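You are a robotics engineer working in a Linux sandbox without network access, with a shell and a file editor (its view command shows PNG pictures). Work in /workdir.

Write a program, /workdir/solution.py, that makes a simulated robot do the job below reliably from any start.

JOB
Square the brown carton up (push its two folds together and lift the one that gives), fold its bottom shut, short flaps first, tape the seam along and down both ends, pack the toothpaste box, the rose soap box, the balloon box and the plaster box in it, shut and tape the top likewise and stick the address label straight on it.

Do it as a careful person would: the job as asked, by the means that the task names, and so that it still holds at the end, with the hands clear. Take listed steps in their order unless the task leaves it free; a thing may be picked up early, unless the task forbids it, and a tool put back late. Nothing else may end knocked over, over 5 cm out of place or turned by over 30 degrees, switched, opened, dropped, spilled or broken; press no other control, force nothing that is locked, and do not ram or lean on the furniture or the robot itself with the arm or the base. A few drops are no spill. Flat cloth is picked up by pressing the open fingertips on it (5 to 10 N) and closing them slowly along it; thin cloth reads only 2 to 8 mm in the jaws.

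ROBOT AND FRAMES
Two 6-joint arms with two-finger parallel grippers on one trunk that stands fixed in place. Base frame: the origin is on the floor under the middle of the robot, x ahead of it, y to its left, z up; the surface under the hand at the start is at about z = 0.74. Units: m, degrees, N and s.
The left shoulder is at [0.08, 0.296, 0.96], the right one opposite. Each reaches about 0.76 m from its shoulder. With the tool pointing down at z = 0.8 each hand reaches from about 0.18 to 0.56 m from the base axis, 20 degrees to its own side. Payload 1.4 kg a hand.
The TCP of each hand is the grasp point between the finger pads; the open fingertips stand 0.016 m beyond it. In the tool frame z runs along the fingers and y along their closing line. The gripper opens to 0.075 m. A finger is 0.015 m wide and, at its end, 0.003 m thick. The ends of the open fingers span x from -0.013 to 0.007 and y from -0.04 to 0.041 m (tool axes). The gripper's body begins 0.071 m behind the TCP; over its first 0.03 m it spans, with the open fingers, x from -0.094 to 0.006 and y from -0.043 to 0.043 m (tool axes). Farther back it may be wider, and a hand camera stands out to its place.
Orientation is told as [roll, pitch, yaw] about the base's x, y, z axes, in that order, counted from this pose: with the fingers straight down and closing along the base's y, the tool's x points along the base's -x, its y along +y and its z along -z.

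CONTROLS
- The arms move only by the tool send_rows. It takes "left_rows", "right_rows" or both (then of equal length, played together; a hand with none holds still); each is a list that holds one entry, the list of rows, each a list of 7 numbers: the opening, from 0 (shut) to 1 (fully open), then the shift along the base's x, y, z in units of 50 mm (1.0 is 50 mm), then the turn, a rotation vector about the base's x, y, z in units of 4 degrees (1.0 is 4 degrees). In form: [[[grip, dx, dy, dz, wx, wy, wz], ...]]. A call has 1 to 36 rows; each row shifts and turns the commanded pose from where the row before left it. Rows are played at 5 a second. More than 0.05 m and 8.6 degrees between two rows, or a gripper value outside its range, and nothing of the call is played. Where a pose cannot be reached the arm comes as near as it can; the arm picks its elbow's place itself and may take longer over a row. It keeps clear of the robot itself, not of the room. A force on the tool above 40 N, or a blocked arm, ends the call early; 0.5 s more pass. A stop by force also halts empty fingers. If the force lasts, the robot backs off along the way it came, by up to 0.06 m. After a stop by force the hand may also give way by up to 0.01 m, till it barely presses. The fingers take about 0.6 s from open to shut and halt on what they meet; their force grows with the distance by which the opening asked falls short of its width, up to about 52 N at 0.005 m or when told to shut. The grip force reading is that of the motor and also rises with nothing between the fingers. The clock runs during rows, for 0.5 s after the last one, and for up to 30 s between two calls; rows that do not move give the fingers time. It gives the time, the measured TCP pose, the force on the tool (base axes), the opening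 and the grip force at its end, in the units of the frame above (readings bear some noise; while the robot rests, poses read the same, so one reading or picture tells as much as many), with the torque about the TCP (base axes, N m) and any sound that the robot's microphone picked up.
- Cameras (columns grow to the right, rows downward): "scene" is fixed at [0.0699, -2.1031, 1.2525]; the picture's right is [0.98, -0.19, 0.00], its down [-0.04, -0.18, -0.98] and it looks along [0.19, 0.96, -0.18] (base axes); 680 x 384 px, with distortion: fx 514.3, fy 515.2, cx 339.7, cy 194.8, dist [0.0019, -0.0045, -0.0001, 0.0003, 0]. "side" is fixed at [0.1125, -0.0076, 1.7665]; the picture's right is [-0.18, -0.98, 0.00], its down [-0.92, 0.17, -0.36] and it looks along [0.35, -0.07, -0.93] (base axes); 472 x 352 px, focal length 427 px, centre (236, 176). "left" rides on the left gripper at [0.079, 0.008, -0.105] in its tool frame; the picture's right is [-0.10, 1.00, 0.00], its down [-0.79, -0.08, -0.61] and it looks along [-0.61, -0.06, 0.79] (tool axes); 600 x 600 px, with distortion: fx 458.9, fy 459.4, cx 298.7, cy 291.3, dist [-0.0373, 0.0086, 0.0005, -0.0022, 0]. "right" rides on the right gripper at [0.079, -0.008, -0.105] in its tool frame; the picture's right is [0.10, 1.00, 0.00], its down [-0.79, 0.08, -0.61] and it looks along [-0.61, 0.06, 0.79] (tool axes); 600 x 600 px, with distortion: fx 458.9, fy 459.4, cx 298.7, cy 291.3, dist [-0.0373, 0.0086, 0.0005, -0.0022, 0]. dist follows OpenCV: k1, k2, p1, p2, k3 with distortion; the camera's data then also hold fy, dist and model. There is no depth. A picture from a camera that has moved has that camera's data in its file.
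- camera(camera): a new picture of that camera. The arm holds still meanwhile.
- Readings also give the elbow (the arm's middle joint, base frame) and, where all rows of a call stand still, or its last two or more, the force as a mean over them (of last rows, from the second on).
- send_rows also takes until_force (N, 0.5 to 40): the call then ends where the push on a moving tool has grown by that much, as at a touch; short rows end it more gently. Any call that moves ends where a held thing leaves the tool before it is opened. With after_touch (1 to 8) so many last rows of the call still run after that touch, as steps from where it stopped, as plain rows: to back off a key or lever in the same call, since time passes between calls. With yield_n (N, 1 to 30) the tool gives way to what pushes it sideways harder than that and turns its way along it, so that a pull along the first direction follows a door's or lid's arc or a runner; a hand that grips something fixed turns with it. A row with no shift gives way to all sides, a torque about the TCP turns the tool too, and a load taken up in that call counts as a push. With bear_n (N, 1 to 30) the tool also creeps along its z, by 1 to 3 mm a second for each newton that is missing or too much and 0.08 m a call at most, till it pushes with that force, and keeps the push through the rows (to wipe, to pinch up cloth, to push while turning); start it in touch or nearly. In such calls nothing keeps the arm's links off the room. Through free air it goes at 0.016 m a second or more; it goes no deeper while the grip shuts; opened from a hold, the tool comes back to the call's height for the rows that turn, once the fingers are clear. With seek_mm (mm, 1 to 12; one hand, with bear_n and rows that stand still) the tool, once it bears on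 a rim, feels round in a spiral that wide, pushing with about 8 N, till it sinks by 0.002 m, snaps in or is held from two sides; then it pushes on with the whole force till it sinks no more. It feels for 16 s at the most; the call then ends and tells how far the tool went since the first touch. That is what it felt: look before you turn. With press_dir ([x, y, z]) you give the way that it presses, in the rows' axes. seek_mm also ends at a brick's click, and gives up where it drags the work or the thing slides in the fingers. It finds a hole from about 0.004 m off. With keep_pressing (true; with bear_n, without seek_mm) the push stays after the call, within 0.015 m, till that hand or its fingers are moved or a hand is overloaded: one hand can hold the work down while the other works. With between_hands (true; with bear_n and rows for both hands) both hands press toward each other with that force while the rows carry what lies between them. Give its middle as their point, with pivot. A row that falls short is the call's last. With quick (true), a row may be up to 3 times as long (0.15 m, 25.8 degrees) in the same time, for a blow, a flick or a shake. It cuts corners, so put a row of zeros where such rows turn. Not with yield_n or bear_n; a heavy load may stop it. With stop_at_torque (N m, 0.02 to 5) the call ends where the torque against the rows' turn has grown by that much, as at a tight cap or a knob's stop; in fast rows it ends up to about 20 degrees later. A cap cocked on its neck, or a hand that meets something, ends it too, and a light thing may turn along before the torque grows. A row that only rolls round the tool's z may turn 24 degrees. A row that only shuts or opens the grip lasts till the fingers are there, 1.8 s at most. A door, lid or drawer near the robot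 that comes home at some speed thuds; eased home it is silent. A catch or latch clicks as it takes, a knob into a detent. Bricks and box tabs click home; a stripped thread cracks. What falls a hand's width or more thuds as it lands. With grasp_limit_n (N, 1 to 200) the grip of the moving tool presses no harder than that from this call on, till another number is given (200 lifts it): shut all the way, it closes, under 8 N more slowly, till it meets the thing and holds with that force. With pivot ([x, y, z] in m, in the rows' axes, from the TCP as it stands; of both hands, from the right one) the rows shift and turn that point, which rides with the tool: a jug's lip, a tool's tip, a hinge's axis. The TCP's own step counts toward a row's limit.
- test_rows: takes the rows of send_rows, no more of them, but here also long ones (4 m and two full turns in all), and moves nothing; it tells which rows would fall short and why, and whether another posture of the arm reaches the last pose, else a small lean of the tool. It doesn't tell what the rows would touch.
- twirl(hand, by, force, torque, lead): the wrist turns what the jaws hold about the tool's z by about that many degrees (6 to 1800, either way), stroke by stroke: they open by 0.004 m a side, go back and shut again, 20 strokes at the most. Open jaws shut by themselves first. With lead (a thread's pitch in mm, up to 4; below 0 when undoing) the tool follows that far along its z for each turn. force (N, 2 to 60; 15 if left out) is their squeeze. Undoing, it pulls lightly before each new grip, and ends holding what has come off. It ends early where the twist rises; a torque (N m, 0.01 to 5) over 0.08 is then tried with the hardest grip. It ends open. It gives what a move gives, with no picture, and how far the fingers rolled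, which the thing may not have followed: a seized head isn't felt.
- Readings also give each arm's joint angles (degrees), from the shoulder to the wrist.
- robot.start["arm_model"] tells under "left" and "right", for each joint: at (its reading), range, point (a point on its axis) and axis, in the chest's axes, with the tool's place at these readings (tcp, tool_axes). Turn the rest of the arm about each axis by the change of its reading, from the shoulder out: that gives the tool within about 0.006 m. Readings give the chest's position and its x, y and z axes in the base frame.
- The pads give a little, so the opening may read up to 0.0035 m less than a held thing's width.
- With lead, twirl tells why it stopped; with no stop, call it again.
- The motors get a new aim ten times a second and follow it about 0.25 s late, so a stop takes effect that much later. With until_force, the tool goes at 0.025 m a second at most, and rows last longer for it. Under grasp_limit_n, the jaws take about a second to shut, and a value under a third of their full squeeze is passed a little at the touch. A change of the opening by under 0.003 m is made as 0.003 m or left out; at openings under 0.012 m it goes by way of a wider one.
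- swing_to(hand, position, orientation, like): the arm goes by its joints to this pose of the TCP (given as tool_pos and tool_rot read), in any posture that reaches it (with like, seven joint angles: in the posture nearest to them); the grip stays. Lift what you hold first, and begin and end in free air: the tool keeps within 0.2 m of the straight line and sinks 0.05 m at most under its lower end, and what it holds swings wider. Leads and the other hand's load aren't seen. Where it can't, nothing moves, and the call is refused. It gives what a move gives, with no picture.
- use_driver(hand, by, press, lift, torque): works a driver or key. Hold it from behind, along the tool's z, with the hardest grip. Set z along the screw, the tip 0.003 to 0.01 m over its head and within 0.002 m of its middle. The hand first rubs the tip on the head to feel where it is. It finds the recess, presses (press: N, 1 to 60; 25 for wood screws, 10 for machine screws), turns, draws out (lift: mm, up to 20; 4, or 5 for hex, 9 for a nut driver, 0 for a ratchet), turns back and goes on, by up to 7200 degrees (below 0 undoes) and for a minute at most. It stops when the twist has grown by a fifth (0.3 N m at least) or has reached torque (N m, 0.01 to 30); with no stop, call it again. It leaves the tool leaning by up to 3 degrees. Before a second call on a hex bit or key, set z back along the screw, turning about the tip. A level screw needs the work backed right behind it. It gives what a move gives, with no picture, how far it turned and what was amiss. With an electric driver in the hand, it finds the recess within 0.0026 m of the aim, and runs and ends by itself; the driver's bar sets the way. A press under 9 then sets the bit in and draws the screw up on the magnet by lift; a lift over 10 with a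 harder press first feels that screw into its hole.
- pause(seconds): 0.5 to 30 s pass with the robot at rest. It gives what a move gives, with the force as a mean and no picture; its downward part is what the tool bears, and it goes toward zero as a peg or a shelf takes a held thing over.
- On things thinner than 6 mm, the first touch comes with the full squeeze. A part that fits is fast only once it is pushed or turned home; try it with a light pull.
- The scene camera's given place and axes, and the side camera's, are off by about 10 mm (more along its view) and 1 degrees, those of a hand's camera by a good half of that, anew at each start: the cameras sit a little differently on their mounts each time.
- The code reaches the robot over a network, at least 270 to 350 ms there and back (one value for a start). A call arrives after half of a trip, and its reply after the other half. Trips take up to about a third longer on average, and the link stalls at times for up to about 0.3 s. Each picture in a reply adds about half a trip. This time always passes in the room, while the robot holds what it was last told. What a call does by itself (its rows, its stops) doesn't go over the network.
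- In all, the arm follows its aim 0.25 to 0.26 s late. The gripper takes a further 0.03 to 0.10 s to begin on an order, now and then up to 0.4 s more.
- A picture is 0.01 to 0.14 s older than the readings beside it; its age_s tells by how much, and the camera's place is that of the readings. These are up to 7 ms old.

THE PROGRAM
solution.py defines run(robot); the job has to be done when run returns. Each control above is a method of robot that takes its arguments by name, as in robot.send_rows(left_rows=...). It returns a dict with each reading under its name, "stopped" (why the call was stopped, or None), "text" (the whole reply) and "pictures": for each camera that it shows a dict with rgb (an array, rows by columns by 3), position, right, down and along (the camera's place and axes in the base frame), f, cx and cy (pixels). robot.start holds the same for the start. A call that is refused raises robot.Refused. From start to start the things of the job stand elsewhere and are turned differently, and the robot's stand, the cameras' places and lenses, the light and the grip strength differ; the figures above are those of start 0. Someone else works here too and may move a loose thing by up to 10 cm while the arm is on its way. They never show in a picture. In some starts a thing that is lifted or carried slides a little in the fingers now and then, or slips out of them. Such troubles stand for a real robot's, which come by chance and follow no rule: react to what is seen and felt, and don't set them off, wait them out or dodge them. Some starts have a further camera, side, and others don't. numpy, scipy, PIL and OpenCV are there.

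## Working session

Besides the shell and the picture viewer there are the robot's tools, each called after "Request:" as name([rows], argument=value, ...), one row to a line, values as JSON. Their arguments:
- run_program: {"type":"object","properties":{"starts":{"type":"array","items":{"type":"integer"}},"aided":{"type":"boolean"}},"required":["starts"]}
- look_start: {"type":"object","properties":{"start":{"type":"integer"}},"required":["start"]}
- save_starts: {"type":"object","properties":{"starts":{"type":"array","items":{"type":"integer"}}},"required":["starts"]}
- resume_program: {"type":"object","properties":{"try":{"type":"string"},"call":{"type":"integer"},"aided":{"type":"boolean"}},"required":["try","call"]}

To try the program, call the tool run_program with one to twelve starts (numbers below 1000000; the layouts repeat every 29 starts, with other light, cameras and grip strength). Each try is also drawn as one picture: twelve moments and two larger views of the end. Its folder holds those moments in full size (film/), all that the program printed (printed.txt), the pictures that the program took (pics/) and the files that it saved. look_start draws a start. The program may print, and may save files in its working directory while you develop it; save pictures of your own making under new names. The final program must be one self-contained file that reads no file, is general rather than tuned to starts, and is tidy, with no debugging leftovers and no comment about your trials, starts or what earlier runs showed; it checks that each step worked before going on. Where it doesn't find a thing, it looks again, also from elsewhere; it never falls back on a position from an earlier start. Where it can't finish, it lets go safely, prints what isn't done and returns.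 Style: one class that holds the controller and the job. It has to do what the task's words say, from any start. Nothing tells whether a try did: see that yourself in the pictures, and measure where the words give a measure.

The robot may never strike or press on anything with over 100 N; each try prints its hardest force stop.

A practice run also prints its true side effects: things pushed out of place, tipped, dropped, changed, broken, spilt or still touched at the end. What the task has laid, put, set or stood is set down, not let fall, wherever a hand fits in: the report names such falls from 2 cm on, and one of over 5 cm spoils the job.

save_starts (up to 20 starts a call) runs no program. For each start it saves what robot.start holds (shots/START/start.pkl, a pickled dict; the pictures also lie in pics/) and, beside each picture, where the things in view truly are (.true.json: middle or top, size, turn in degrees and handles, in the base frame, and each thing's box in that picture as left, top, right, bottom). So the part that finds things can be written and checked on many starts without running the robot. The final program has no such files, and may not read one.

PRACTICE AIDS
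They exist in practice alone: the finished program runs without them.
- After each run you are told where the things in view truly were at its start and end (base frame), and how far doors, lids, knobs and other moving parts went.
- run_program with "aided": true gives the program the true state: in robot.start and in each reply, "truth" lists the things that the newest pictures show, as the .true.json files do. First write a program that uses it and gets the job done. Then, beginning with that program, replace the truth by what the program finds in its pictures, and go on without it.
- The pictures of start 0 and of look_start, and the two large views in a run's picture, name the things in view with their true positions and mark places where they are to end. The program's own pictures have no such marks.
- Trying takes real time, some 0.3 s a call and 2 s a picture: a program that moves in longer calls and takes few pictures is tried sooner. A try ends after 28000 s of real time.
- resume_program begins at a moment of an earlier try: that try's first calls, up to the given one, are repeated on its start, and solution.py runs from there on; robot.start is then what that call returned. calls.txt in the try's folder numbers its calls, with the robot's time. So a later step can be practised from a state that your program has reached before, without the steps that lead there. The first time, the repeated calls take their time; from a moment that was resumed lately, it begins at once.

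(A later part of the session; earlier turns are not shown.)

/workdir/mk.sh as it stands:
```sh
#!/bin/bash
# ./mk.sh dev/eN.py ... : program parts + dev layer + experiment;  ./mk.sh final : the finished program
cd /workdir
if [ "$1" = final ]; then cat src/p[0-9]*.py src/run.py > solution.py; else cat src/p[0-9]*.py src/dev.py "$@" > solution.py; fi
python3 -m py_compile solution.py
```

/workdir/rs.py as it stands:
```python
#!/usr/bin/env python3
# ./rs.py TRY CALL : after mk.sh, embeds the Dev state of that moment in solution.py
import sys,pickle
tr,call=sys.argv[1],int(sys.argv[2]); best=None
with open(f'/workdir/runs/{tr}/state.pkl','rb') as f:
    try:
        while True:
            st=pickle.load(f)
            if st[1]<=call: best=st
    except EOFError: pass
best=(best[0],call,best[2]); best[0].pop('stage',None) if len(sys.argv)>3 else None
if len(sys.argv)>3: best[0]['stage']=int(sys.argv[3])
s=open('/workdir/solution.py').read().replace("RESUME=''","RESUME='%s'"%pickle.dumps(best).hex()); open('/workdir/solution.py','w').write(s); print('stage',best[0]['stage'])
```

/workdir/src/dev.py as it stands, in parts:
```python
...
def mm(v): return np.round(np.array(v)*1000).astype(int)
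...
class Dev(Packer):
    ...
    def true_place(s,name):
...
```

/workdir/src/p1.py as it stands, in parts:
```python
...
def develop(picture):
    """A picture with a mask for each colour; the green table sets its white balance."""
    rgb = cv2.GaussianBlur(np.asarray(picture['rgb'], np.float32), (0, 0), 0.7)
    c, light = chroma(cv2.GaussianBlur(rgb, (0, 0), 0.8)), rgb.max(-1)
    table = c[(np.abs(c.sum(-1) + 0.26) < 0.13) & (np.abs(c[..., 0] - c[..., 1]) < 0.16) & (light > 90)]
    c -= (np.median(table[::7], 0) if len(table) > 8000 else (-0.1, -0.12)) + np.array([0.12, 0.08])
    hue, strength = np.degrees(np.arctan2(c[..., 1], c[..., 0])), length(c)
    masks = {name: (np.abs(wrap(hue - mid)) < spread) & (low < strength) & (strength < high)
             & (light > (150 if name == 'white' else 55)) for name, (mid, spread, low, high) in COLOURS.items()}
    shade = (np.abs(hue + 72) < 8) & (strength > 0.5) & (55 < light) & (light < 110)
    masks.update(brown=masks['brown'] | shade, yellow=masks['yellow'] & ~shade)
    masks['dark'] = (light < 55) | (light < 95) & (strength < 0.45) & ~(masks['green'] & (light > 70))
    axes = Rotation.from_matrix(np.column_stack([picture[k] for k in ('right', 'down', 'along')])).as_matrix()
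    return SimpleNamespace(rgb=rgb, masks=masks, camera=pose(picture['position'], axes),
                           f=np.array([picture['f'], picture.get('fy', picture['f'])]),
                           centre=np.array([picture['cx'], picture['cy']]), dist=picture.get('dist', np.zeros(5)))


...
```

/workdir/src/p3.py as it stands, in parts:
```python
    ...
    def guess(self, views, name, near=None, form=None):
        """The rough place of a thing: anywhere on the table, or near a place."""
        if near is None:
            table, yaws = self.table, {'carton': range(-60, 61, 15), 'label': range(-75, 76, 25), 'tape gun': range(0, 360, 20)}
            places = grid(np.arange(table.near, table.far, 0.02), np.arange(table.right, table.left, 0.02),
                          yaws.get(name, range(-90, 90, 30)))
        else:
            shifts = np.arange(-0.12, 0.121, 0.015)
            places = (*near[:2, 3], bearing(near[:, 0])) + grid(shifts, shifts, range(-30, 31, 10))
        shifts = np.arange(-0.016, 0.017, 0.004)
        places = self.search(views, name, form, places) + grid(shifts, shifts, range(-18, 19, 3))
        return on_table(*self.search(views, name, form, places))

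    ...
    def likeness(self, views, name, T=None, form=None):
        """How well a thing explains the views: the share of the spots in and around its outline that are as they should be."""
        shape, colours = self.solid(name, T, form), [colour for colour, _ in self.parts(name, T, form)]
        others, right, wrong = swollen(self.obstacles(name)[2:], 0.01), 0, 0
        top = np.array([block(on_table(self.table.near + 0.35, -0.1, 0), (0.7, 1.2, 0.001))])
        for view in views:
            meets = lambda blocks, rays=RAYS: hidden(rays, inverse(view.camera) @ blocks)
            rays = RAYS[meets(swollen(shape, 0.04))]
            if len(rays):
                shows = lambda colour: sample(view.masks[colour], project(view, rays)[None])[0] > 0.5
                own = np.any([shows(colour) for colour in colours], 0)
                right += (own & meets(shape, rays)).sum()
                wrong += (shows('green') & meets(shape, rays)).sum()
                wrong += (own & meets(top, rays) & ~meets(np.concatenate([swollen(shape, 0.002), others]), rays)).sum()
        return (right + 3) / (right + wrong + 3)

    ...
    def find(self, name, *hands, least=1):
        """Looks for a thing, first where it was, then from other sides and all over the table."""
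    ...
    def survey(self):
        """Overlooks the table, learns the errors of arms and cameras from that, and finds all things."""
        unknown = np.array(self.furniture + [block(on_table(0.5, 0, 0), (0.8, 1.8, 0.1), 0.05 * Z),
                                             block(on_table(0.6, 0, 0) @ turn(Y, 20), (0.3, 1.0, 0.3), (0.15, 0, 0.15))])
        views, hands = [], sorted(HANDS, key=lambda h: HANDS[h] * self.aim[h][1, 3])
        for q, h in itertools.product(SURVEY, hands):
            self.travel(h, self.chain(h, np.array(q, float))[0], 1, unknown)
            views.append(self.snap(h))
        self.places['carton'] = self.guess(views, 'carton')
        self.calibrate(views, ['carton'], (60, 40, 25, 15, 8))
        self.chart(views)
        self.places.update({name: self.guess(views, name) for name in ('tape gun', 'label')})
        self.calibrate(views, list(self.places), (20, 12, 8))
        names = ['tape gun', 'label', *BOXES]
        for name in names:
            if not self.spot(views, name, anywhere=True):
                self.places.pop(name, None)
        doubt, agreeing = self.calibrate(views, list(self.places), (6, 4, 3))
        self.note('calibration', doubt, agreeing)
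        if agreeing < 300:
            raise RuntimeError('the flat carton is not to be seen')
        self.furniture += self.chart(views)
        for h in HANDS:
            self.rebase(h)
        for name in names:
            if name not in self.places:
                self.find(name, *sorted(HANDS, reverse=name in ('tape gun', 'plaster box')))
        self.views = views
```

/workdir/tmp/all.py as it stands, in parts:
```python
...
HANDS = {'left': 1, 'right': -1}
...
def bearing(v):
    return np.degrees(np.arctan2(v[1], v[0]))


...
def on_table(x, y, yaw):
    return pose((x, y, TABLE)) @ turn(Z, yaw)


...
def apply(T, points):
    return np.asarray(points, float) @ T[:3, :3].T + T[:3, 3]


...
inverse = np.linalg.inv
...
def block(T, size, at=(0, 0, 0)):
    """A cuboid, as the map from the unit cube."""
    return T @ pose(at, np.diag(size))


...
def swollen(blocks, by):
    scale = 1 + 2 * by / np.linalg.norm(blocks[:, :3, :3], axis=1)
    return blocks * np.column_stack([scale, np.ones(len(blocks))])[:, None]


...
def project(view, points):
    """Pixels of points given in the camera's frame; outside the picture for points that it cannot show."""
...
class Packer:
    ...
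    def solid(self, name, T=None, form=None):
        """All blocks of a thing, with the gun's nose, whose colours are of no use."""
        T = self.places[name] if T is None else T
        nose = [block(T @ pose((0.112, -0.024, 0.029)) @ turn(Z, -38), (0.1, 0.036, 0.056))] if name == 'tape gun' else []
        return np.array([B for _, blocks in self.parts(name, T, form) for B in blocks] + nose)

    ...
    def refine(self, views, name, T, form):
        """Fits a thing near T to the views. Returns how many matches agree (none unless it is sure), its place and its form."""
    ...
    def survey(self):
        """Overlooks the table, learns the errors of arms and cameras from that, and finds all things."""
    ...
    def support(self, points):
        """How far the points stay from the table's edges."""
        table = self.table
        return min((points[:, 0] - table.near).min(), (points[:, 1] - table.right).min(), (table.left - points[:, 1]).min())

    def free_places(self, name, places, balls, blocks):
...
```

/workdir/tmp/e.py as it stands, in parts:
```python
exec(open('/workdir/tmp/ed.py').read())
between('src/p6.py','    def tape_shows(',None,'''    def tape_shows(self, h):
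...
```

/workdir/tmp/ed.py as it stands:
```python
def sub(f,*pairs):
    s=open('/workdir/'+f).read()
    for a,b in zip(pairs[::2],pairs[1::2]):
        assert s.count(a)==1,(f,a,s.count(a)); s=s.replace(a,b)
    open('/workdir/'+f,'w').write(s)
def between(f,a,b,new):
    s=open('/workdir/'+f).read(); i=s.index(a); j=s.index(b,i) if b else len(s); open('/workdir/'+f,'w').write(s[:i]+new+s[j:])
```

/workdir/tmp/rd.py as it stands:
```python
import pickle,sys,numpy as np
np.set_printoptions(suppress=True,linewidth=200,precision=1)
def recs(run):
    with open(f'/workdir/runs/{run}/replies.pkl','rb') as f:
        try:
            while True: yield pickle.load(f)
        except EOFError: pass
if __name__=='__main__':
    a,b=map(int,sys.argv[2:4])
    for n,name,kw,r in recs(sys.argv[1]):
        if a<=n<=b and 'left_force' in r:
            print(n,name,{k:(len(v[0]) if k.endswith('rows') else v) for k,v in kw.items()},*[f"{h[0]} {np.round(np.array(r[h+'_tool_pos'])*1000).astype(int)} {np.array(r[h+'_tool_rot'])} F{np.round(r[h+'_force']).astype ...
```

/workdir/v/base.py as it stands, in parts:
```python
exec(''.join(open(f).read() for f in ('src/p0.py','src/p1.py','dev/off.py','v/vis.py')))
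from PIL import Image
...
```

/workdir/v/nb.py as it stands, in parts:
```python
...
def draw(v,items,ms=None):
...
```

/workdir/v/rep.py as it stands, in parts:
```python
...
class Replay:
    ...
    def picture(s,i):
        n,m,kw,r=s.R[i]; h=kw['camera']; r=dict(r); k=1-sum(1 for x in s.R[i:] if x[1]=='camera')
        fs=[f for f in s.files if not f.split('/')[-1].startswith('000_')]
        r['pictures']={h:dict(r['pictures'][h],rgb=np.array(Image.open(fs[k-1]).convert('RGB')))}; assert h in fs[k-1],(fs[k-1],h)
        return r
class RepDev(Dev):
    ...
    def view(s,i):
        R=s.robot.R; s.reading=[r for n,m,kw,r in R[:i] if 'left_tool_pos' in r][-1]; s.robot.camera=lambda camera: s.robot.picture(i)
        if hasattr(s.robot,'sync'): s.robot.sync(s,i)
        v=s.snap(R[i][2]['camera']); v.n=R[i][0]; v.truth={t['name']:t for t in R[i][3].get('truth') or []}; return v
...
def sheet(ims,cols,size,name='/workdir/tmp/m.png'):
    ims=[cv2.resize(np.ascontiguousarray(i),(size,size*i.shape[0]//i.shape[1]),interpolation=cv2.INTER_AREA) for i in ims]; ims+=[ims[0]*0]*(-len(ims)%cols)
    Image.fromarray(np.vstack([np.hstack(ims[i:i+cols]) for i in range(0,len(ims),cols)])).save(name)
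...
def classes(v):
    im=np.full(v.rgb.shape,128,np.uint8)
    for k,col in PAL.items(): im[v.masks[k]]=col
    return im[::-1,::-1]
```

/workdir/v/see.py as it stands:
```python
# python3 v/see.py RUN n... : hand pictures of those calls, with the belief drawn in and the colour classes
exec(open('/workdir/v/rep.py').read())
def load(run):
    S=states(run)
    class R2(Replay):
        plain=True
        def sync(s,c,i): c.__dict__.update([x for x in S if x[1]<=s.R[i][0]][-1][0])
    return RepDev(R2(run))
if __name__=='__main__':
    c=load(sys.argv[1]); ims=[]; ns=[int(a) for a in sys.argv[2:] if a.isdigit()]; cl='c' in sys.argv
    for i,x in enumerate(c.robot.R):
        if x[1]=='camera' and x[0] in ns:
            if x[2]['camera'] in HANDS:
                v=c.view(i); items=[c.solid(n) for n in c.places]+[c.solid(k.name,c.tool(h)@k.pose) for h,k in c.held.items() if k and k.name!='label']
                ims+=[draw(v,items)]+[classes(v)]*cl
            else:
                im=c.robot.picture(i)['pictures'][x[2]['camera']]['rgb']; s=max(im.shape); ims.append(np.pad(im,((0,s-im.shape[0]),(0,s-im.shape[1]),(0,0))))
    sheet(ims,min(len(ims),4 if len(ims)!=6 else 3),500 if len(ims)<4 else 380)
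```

```bash
cd /workdir && cat > tmp/q2.py <<'E'
exec(open('/workdir/v/rep.py').read())
c=RepDev(Replay(sys.argv[1])); name=sys.argv[2]; V=[c.view(i) for i,x in enumerate(c.robot.R) if x[1]=='camera' and x[0]<=28]; it=iter(V)
c.travel=lambda *a,**k: True; c.snap=lambda h: next(it); c.find=lambda n,*a: print('find',n)
def note(n,*a):
    if n==name: print(n,mm(a[0][:2,3]),round(bearing(a[0][:,0])),a[1]*(1000,1000,1),a[2],round(a[3],2))
c.note=note; c.survey(); P=c.true_place(name); print('true',mm(P[:2,3]),bearing(P[:,0])); c.refine(V,name,P,c.carton)
S=[v for v in V if (np.abs(project(v,apply(inverse(v.camera),P[:3,3]))-300)<300).all()]
sheet([draw(v,[c.solid(name,P)]) for v in S[:4]]+[classes(v) for v in S[:4]],min(4,len(S)),330)
E
python3 tmp/q2.py 080_start22 label
```

```text
label [590 230] -1 [0.3 0.2 0.3] 474 0.73
true [585 240] 0.0
label [590 231] -1 [0.2 0.2 0.3] 543 0.92
```

View /workdir/tmp/m.png

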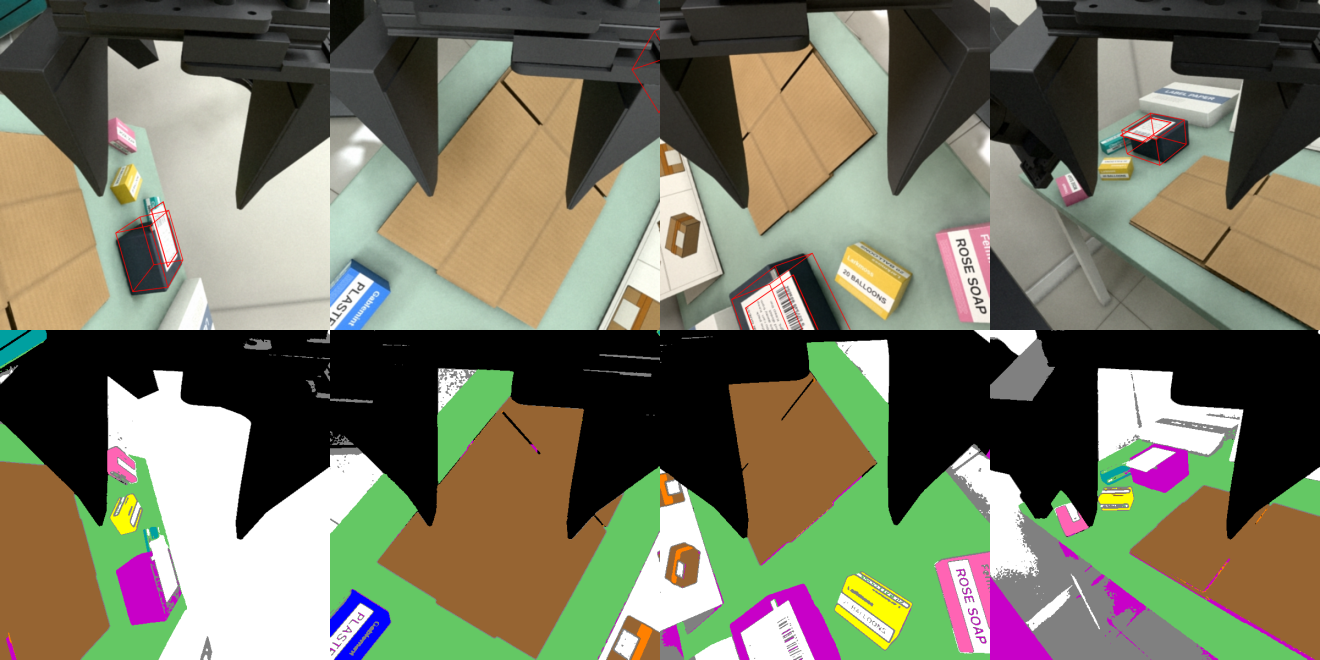

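```bash
cd /workdir && python3 - <<'E'
import pickle,numpy as np
L=pickle.load(open('tmp/lay2.pkl','rb'))
print(sorted(int(np.degrees(np.arctan2(v[0]['label'][1,0],v[0]['label'][0,0]))) for v in (L.values() if isinstance(L,dict) else L)))
E
sed -n 1,14p runs/080_start6/log.txt | cut -c1-150; python3 tmp/q2.py 080_start6 "toothpaste box"
```

```text
[-34, -34, -29, -25, -24, -14, -8, -7, -5, -5, -4, -4, 0, 0, 0, 0, 0, 7, 7, 7, 8, 10, 13, 17, 19, 28, 31, 32, 34]
== 0 find the things #0 t0
  cal 3533 [array([-0.1,  0.4, -0.5,  0.9,  0.8, -1.7]), array([-0.1,  0.4, -0.9,  0.8, -1.1,  3.4])]
Trying to find the things: the toothpaste box is not to be seen.
     find:805<survey:899<guarded:1691<<lambda>:1699 #40
   !! #43 reach left -12 [ 395  230 1100] [  2  19  55 101  84  79]
  cal 2413 [array([-0.2,  0. , -0.7,  1.1,  0.6, -1.8]), array([-0.3, -0. , -0.2,  0.4, -1.3,  3. ])]
Trying to find the things: the toothpaste box is not to be seen.
     find:805<survey:899<guarded:1691<<lambda>:1699 #94
   !! #99 reach right -5 [ 348 -185 1110] [-2  9 76 93 57 63]
  cal 2451 [array([-0. ,  0. , -0.5,  0.9,  0.7, -1.7]), array([-0.1,  0.4, -1. ,  0.9, -1. ,  3.2])]
Trying to find the things: the toothpaste box is not to be seen.
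     find:805<survey:899<guarded:1691<<lambda>:1699 #146
  cal 3405 [array([-0.2,  0.6, -0.7,  0.9,  0.7, -1.7]), array([-0.3,  0.3, -0.6,  0.5, -1.3,  2.9])]
   [ 260  800 -540  660] cart labe rose plas tape ball toot
toothpaste box [292 426] 77 [1.1 0.3 0.4] 173 0.66
toothpaste box [295 402] 110 [3.1 1.3 1.4] 18 0.21
toothpaste box [233 390] 169 [0.5 1.7 1.5] 59 0.45
toothpaste box [276 390] -144 [1.9 1.6 4.2] 23 0.35
find toothpaste box
true [296 422] 78.0
toothpaste box [292 427] 77 [0.8 0.3 0.4] 180 0.67
```

View /workdir/tmp/m.png

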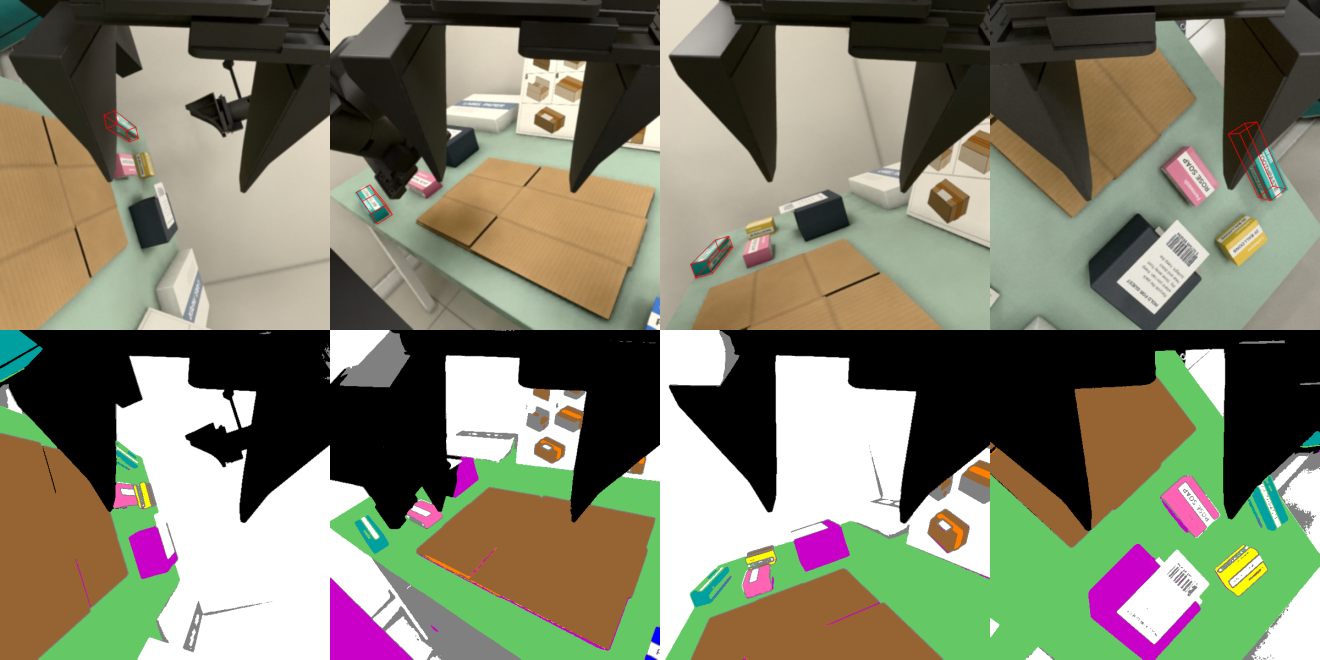

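```bash
cd /workdir && python3 - <<'E'
exec(open('tmp/ed.py').read())
sub('src/p1.py',"    masks['dark'] = (light < 55)","    masks['green'] &= cv2.dilate(np.uint8(masks['teal']), np.ones((9, 9))) == 0\n    masks['dark'] = (light < 55)")
sub('src/p3.py',"'label': range(-75, 76, 25)","'label': range(-45, 46, 15)",
"        top = np.array([block(on_table(self.table.near + 0.35, -0.1, 0), (0.7, 1.2, 0.001))])\n",
"        table = self.table\n        top = np.array([block(on_table(table.near + 0.35, (table.left + table.right) / 2, 0), (0.7, table.left - table.right, 0.001))])\n",
"""                own = np.any([shows(colour) for colour in colours], 0)
                right += (own & meets(shape, rays)).sum()
                wrong += (shows('green') & meets(shape, rays)).sum()
                wrong += (own & meets(top, rays) & ~meets(np.concatenate([swollen(shape, 0.002), others]), rays)).sum()
""","""                own, inside = np.any([shows(colour) for colour in colours], 0), meets(shape, rays)
                outside = meets(top, rays) & ~meets(np.concatenate([swollen(shape, 0.002), others]), rays)
                right += (own & inside).sum()
                wrong += (shows('green') & inside).sum() + (own & ~shows('white') & outside).sum()
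""",
"self.find(name, *sorted(HANDS, reverse=name in ('tape gun', 'plaster box')))","self.find(name, *sorted(HANDS, reverse=name in ('tape gun', 'plaster box')), least=2)")
E
python3 tmp/q2.py 080_start6 "toothpaste box";  python3 tmp/q2.py 080_start22 label; grep -n "== 2" -A16 runs/080_start8/log.txt | cut -c1-170; python3 tmp/rd.py 080_start8 86 94 | cut -c1-200
```

```text
toothpaste box [292 427] -103 [1.1 0.3 0.4] 173 0.95
toothpaste box [293 429] -75 [1.2 0.8 0.9] 33 0.42
toothpaste box [238 408] -10 [0.7 2.7 2.9] 32 0.42
toothpaste box [286 405] 41 [1.9 1.2 3.3] 21 0.47
true [296 422] 78.0
toothpaste box [292 427] 77 [0.8 0.3 0.4] 181 0.95
label [590 230] -1 [0.3 0.2 0.3] 470 0.9
true [585 240] 0.0
label [590 231] -1 [0.2 0.2 0.3] 540 0.92
8:== 2 square the carton up #67 t166
9-   #71 carton [456 -68] 8 err [ 0 -1]0.1 sd 0.3 0.1 n 409 ev 1.00
10-     form 88 [0 0 0 0] bbf:0 btf:0 fbf:0 lbf:0 rbf:-0 rtf:-0 rw:2
11-   #83 carton [441 -52] 1 err [1 0]0.5 sd 0.3 0.1 n 328 ev 1.00
12-     form 88 [0 0 0 0] bbf:1 btf:0 fbf:-0 lbf:0 rbf:-0 rtf:-0 rw:2
13-   #87 carton [443 -55] 0 err [ 2 -3]-0.1 sd 0.4 0.2 n 91 ev 1.00
14-   #87 confirm carton 0.99 91 [ 1 -3] -0.6
15-   STOP #93 stopped in row 6 (left hand): the force on the tool passed its limit at 40 N (the readings are from after the stop); the
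16-Trying to square the carton up: stopped in row 6 (left hand): the force on the tool passed its limit at 40 N (the readings are from after the stop); the commanded pose
17-     play:526<play:1643<move:546<open_tube:1141<square_up:1170 #93
18-   #103 carton [442 -40] -0 err [-1  2]0.2 sd 0.3 0.1 n 359 ev 1.00
19-     form 88 [0 0 0 0] bbf:0 fbf:-0 ftf:0 lbf:0 ltf:0 rbf:-0 rw:2
20-   #107 carton [443 -44] -1 err [ 0 -2]-0.5 sd 0.5 0.2 n 91 ev 1.00
21-   #107 confirm carton 0.99 91 [ 1 -4] -0.7
22-   #113 closed in l tip[431 172 742] F[ 0 10 11] w0 r tip[ 432 -235  745] F[-1 -5  4] w0 
23-   #114 squeezed l tip[431 165 743] F[-2 25  6] w0 r tip[ 432 -231  745] F[ -1 -23   0] w0 
24-   #115 rise l tip[432 170 743] F[-2  7  2] w0 r tip[ 432 -208  840] F[ 2 -5  1] w0 rw:36
88 send_rows {'left_rows': 2, 'right_rows': 2} l [424 176 770] [-20.6 -15.5   2.3] F[0 0 1] w0 r [ 428 -277  774] [  2.2 -14.3   1.4] F[-1  0  1] w0 
89 send_rows {'left_rows': 8, 'until_force': 5} l [424 176 757] [-20.8 -15.4   2.3] F[0 1 2] w0 r [ 428 -277  774] [  2.2 -14.3   1.4] F[-1  0  0] w0 stopped in row 6 (left hand): 
90 send_rows {'left_rows': 4, 'until_force': 5} l [424 176 757] [-21.  -15.2   2.4] F[-1  1  0] w0 r [ 428 -277  774] [  2.2 -14.3   1.4] F[0 0 0] w0 stopped in row 2 (left hand): 
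91 send_rows {'right_rows': 8, 'until_force': 5} l [424 176 757] [-21.1 -15.2   2.4] F[ 0 -1  1] w0 r [ 427 -278  757] [  2.2 -14.1   1.4] F[-1  0  0] w0 stopped in row 7 (right hand):
92 send_rows {'right_rows': 4, 'until_force': 5} l [424 176 757] [-21.1 -15.2   2.4] F[0 0 0] w0 r [ 427 -277  757] [  2.2 -14.2   1.4] F[ 0 -1  1] w0 stopped in row 2 (right hand):
93 send_rows {'left_rows': 6, 'right_rows': 6} l [422 170 758] [-18.4 -15.6   1.3] F[0 0 1] w0 r [ 426 -251  760] [  5.5 -14.2   1.8] F[0 0 0] w0 stopped in row 6 (left hand): 
```

```bash
cd /workdir && grep -n "== 5" -A40 runs/080_start26/log.txt | cut -c1-150 | awk 'NR<=34'; grep -n "def rs\|^" rs.py | head -20
```

```text
41:== 5 tape the bottom #168 t415
42-   #172 carton [ 462 -116] 18 err [2 5]-1.6 sd 0.3 0.1 n 468 ev 1.00
43-     form -3 [49 84 53 85] bbf:49 btf:-1 fbf:52 ftf:1 lbf:89 ltf:0 rbf:89
44-   #174 tape gun [ 366 -578] 40 err [5 2]0.1 sd 0.4 0.3 n 116 ev 0.85
45-   #177 tape gun [ 363 -581] 40 err [ 2 -1]-0.4 sd 0.3 0.3 n 17 ev 1.00
46-   #177 confirm tape gun 0.99 17 [-3 -3] -0.5
47-   #184 carton [ 462 -120] 18 err [3 2]0.4 sd 0.8 0.5 n 87 ev 1.00
48-   #184 confirm carton 1.00 87 [ 1 -4] -0.0
49-   #184 carton [ 462 -120] 18 err [3 2]0.4 sd 0.8 0.5 n 87 ev 1.00
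50-   #184 gauge [-8 -1  0] [-0.2 -1.8 -0.9] sd [0.8 2.2 0.9] [1.1 0.6 1.2] 69
51-Trying to tape the bottom: the tape gun has slipped out.
52-     check_hold:932<roll:1361<lay_strip:1373<tape_seam:1420<guarded:1691 #187
53-   STOP #190 stopped in row 1 (right hand): the held thing left the tool; the commanded pose is now the measured one
54-Trying to tape the bottom: stopped in row 1 (right hand): the held thing left the tool; the commanded pose is now the measured one.
55-   #195 carton [ 464 -126] 17 err [ 31 -41]-6.6 sd 0.4 0.3 n 194 ev 0.82
56-   #195 carton [ 455 -130] 22 err [ 21 -45]-1.5 sd 0.4 0.2 n 183 ev 0.85
57-   #197 carton [ 464 -126] 17 err [ 31 -41]-6.6 sd 0.4 0.3 n 201 ev 0.79
58-   #197 carton [434 -80] 22 err [1 5]-1.5 sd 0.5 0.2 n 183 ev 0.87
59-   #197 carton [ 453 -126] 22 err [ 19 -41]-1.5 sd 1.0 0.2 n 208 ev 0.84
60-   #197 carton [434 -81] 22 err [1 4]-1.6 sd 0.4 0.1 n 298 ev 0.88
61-   #197 carton [ 459 -115] 17 err [ 26 -30]-6.5 sd 0.8 0.3 n 147 ev 0.81
62-   #197 carton [435 -82] 25 err [2 3]0.9 sd 0.7 0.4 n 154 ev 0.85
63-   #197 carton [ 459 -115] 17 err [ 26 -30]-6.6 sd 0.9 0.3 n 145 ev 0.81
64-   #197 carton [435 -82] 22 err [2 3]-1.5 sd 0.3 0.1 n 188 ev 0.87
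65-   #197 carton [ 459 -116] 17 err [ 26 -31]-6.7 sd 0.9 0.3 n 141 ev 0.81
66-   #197 carton [ 424 -116] -36 err [ -9 -31]-59.7 sd 1.0 0.4 n 89 ev 0.80
67-   #197 carton [ 464 -126] 17 err [ 31 -41]-6.6 sd 0.3 0.3 n 205 ev 0.79
68-   #197 carton [434 -80] 22 err [1 5]-1.5 sd 0.5 0.2 n 182 ev 0.87
69-   #197 carton [ 465 -128] 17 err [ 31 -43]-6.7 sd 1.2 0.3 n 143 ev 0.78
70-   #197 carton [ 453 -126] 22 err [ 19 -41]-1.6 sd 1.3 0.2 n 163 ev 0.84
71-   #197 carton [ 459 -115] 17 err [ 26 -30]-6.5 sd 0.8 0.3 n 144 ev 0.81
72-   #197 carton [ 429 -113] 32 err [ -5 -28]8.5 sd 0.4 0.3 n 186 ev 0.84
73-   #197 carton [ 463 -123] 17 err [ 30 -38]-6.6 sd 0.9 0.3 n 134 ev 0.79
74-   #197 carton [435 -82] 22 err [1 3]-1.5 sd 0.4 0.1 n 201 ev 0.87
1:#!/usr/bin/env python3
2:# ./rs.py TRY CALL : after mk.sh, embeds the Dev state of that moment in solution.py
3:import sys,pickle
4:tr,call=sys.argv[1],int(sys.argv[2]); best=None
5:with open(f'/workdir/runs/{tr}/state.pkl','rb') as f:
6:    try:
7:        while True:
8:            st=pickle.load(f)
9:            if st[1]<=call: best=st
10:    except EOFError: pass
11:best=(best[0],call,best[2]); best[0].pop('stage',None) if len(sys.argv)>3 else None
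12:if len(sys.argv)>3: best[0]['stage']=int(sys.argv[3])
13:s=open('/workdir/solution.py').read().replace("RESUME=''","RESUME='%s'"%pickle.dumps(best).hex()); open('/workdir/solution.py','w').write(s); print('stage',best[0]['stage'])
```

```bash
cd /workdir && python3 v/see.py 080_start26 184 188 189 193 195 197 199 201 && python3 tmp/rd.py 080_start26 185 192 | cut -c1-250
```

```text
185 send_rows {'left_rows': 2} l [ 464 -145 1000] [  2.1 -45.7 -73.4] F[ 1 -1  0] w72 r [ 543 -339 1163] [ 88.3 -86.3 -71.5] F[ 0 -1 -4] w22 
186 send_rows {'left_rows': 14} l [ 460 -139  944] [ -0.8 -39.4 -71.9] F[-2  2 22] w71 r [ 543 -339 1163] [ 88.3 -86.3 -71.5] F[ 1  0 -3] w22 
187 send_rows {'right_rows': 6} l [ 460 -139  944] [ -0.8 -39.4 -71.9] F[ 0  2 21] w71 r [ 536 -312 1079] [111.2 -86.8 -94.4] F[0 0 1] w12 
190 send_rows {'left_rows': 2} l [ 466 -149  958] [  0.8 -43.1 -73.3] F[0 1 6] w75 r [ 536 -312 1081] [ 119.2  -86.8 -102.3] F[0 0 0] w0 stopped in row 1 (right hand):
191 send_rows {'right_rows': 36} l [ 466 -149  958] [  1.  -43.  -73.4] F[0 0 6] w75 r [ 282 -205 1082] [ 28.4 -26.7 -13.5] F[0 1 1] w0 
192 send_rows {'right_rows': 3} l [ 466 -149  958] [  1.  -43.  -73.4] F[ 1 -1  7] w75 r [ 235 -210 1069] [ 26.8 -14.8 -13.2] F[1 0 1] w0 
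```

View /workdir/tmp/m.png

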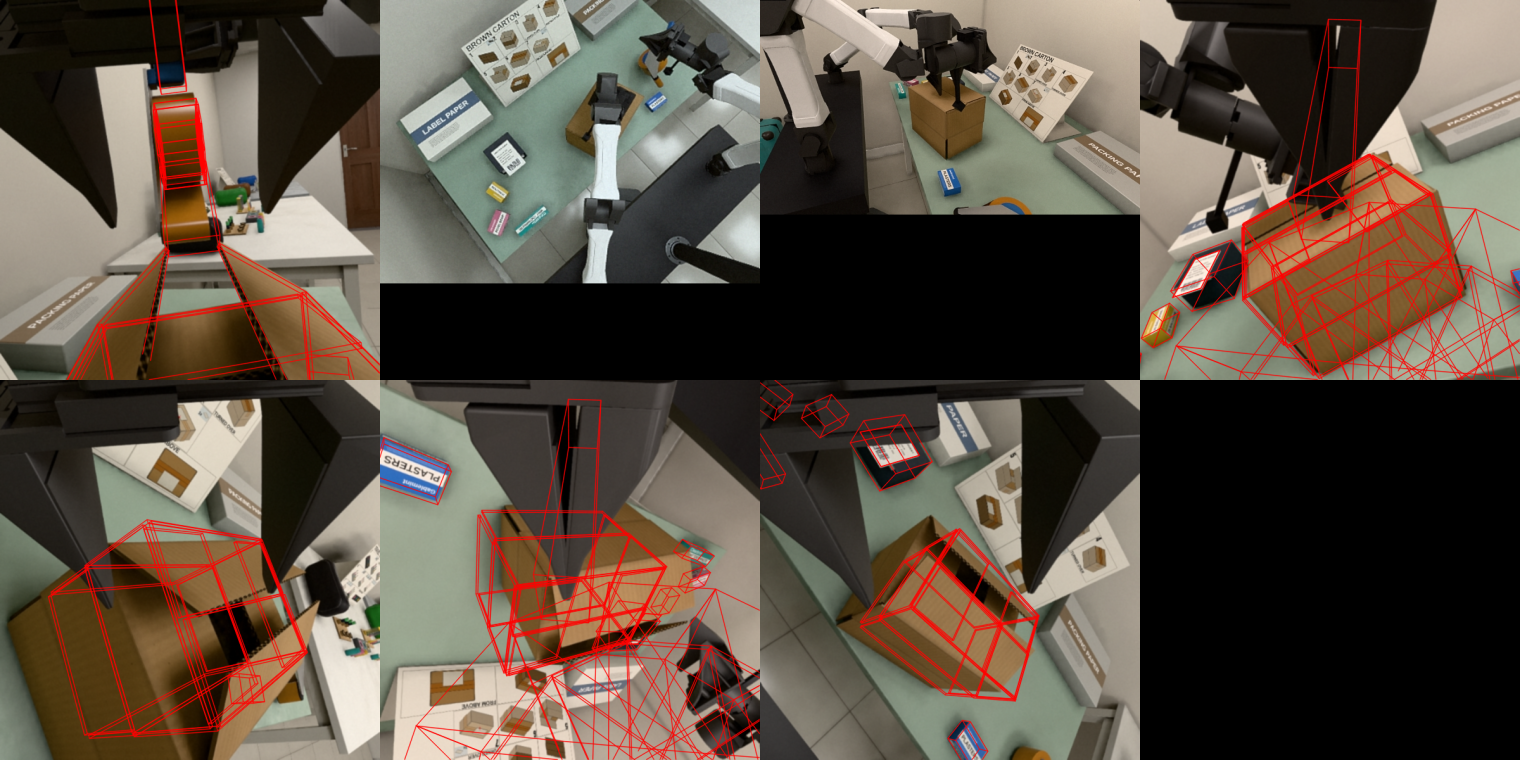

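```bash
cd /workdir && ls runs/080_start6 runs/080_start6/* | head -30 | tr '\n' ' '; echo; grep -il "drop\|fell\|side effect" runs/080_start*/*.txt runs/080_start*/*.json 2>/dev/null; tail -5 runs/080_start6/printed.txt | cut -c1-300; grep -n "slipped\|left the tool" runs/0[78]*/log.txt | cut -c1-160
```

```text
runs/080_start6/calls.txt runs/080_start6/film.png runs/080_start6/log.txt runs/080_start6/printed.txt runs/080_start6/replies.pkl runs/080_start6/solution.py runs/080_start6/state.pkl  runs/080_start6: calls.txt film film.png log.txt pics printed.txt replies.pkl solution.py state.pkl  runs/080_start6/film: 00_0s.png 01_40s.png 02_99s.png 03_125s.png 04_177s.png 05_252s.png 06_352s.png 07_501s.png 08_693s.png 09_815s.png 
gave up: tape the bottom
runs/073_start3/log.txt:24:   STOP #201 stopped in row 8 (right hand): the held thing left the tool; the commanded pose is now the measured one
runs/073_start3/log.txt:44:RuntimeError: stopped in row 8 (right hand): the held thing left the tool; the commanded pose is now the measured one
runs/073_start3/log.txt:61:ValueError: stopped in row 8 (right hand): the held thing left the tool; the commanded pose is now the measured one
runs/080_start26/log.txt:51:Trying to tape the bottom: the tape gun has slipped out.
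runs/080_start26/log.txt:53:   STOP #190 stopped in row 1 (right hand): the held thing left the tool; the commanded pose is now the measured one
runs/080_start26/log.txt:54:Trying to tape the bottom: stopped in row 1 (right hand): the held thing left the tool; the commanded pose is now the measured one.
runs/080_start6/log.txt:16:   STOP #201 stopped in row 10 (right hand): the held thing left the tool; the commanded pose is now the measured one
runs/080_start6/log.txt:17:Trying to make room: stopped in row 10 (right hand): the held thing left the tool; the commanded pose is now the measured one.
```

```bash
cd /workdir && cat > tmp/q3.py <<'E'
exec(open('/workdir/v/see.py').read().split("if __name__")[0])
c=load('080_start26'); ims=[]
for i,x in enumerate(c.robot.R):
    if x[1]=='camera' and (x[0]>190 or x[0] in (174,)):
        t=[t for t in x[3].get('truth') or [] if 'gun' in t['name']]
        if t:
            p=c.robot.picture(i)['pictures'][x[2]['camera']]; R=np.column_stack([p[k] for k in ('right','down','along')]); d=(np.array(t[0]['centre'])-p['position'])@R; u=d[:2]/d[2]*p['f']+(p['cx'],p['cy']); r=int(.19/d[2]*p['f'])
            H,W=p['rgb'].shape[:2]
            if 30<u[0]<W-30 and 30<u[1]<H-30:
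                im=np.pad(p['rgb'],((r,r),(r,r),(0,0)))[int(u[1]):int(u[1])+2*r,int(u[0]):int(u[0])+2*r]; ims.append(im); print(x[0],x[2]['camera'],r,end='; '); last=t[0]
print(last); sheet(ims[:6],3,400)
E
python3 tmp/q3.py
```

```text
174 right 196; 205 side 54; 229 right 233; 231 left 151; 233 right 205; 255 right 216; 257 left 143; 266 side 54; {'name': 'blue tape gun', 'centre': [0.485, -0.589, 0.767], 'size': [0.307, 0.125, 0.058], 'yaw': 127.0, 'tilt': 175, 'foot_top_z': [0.723, 0.81], 'handles': [[0.527, -0.674, 0.759]]}
```

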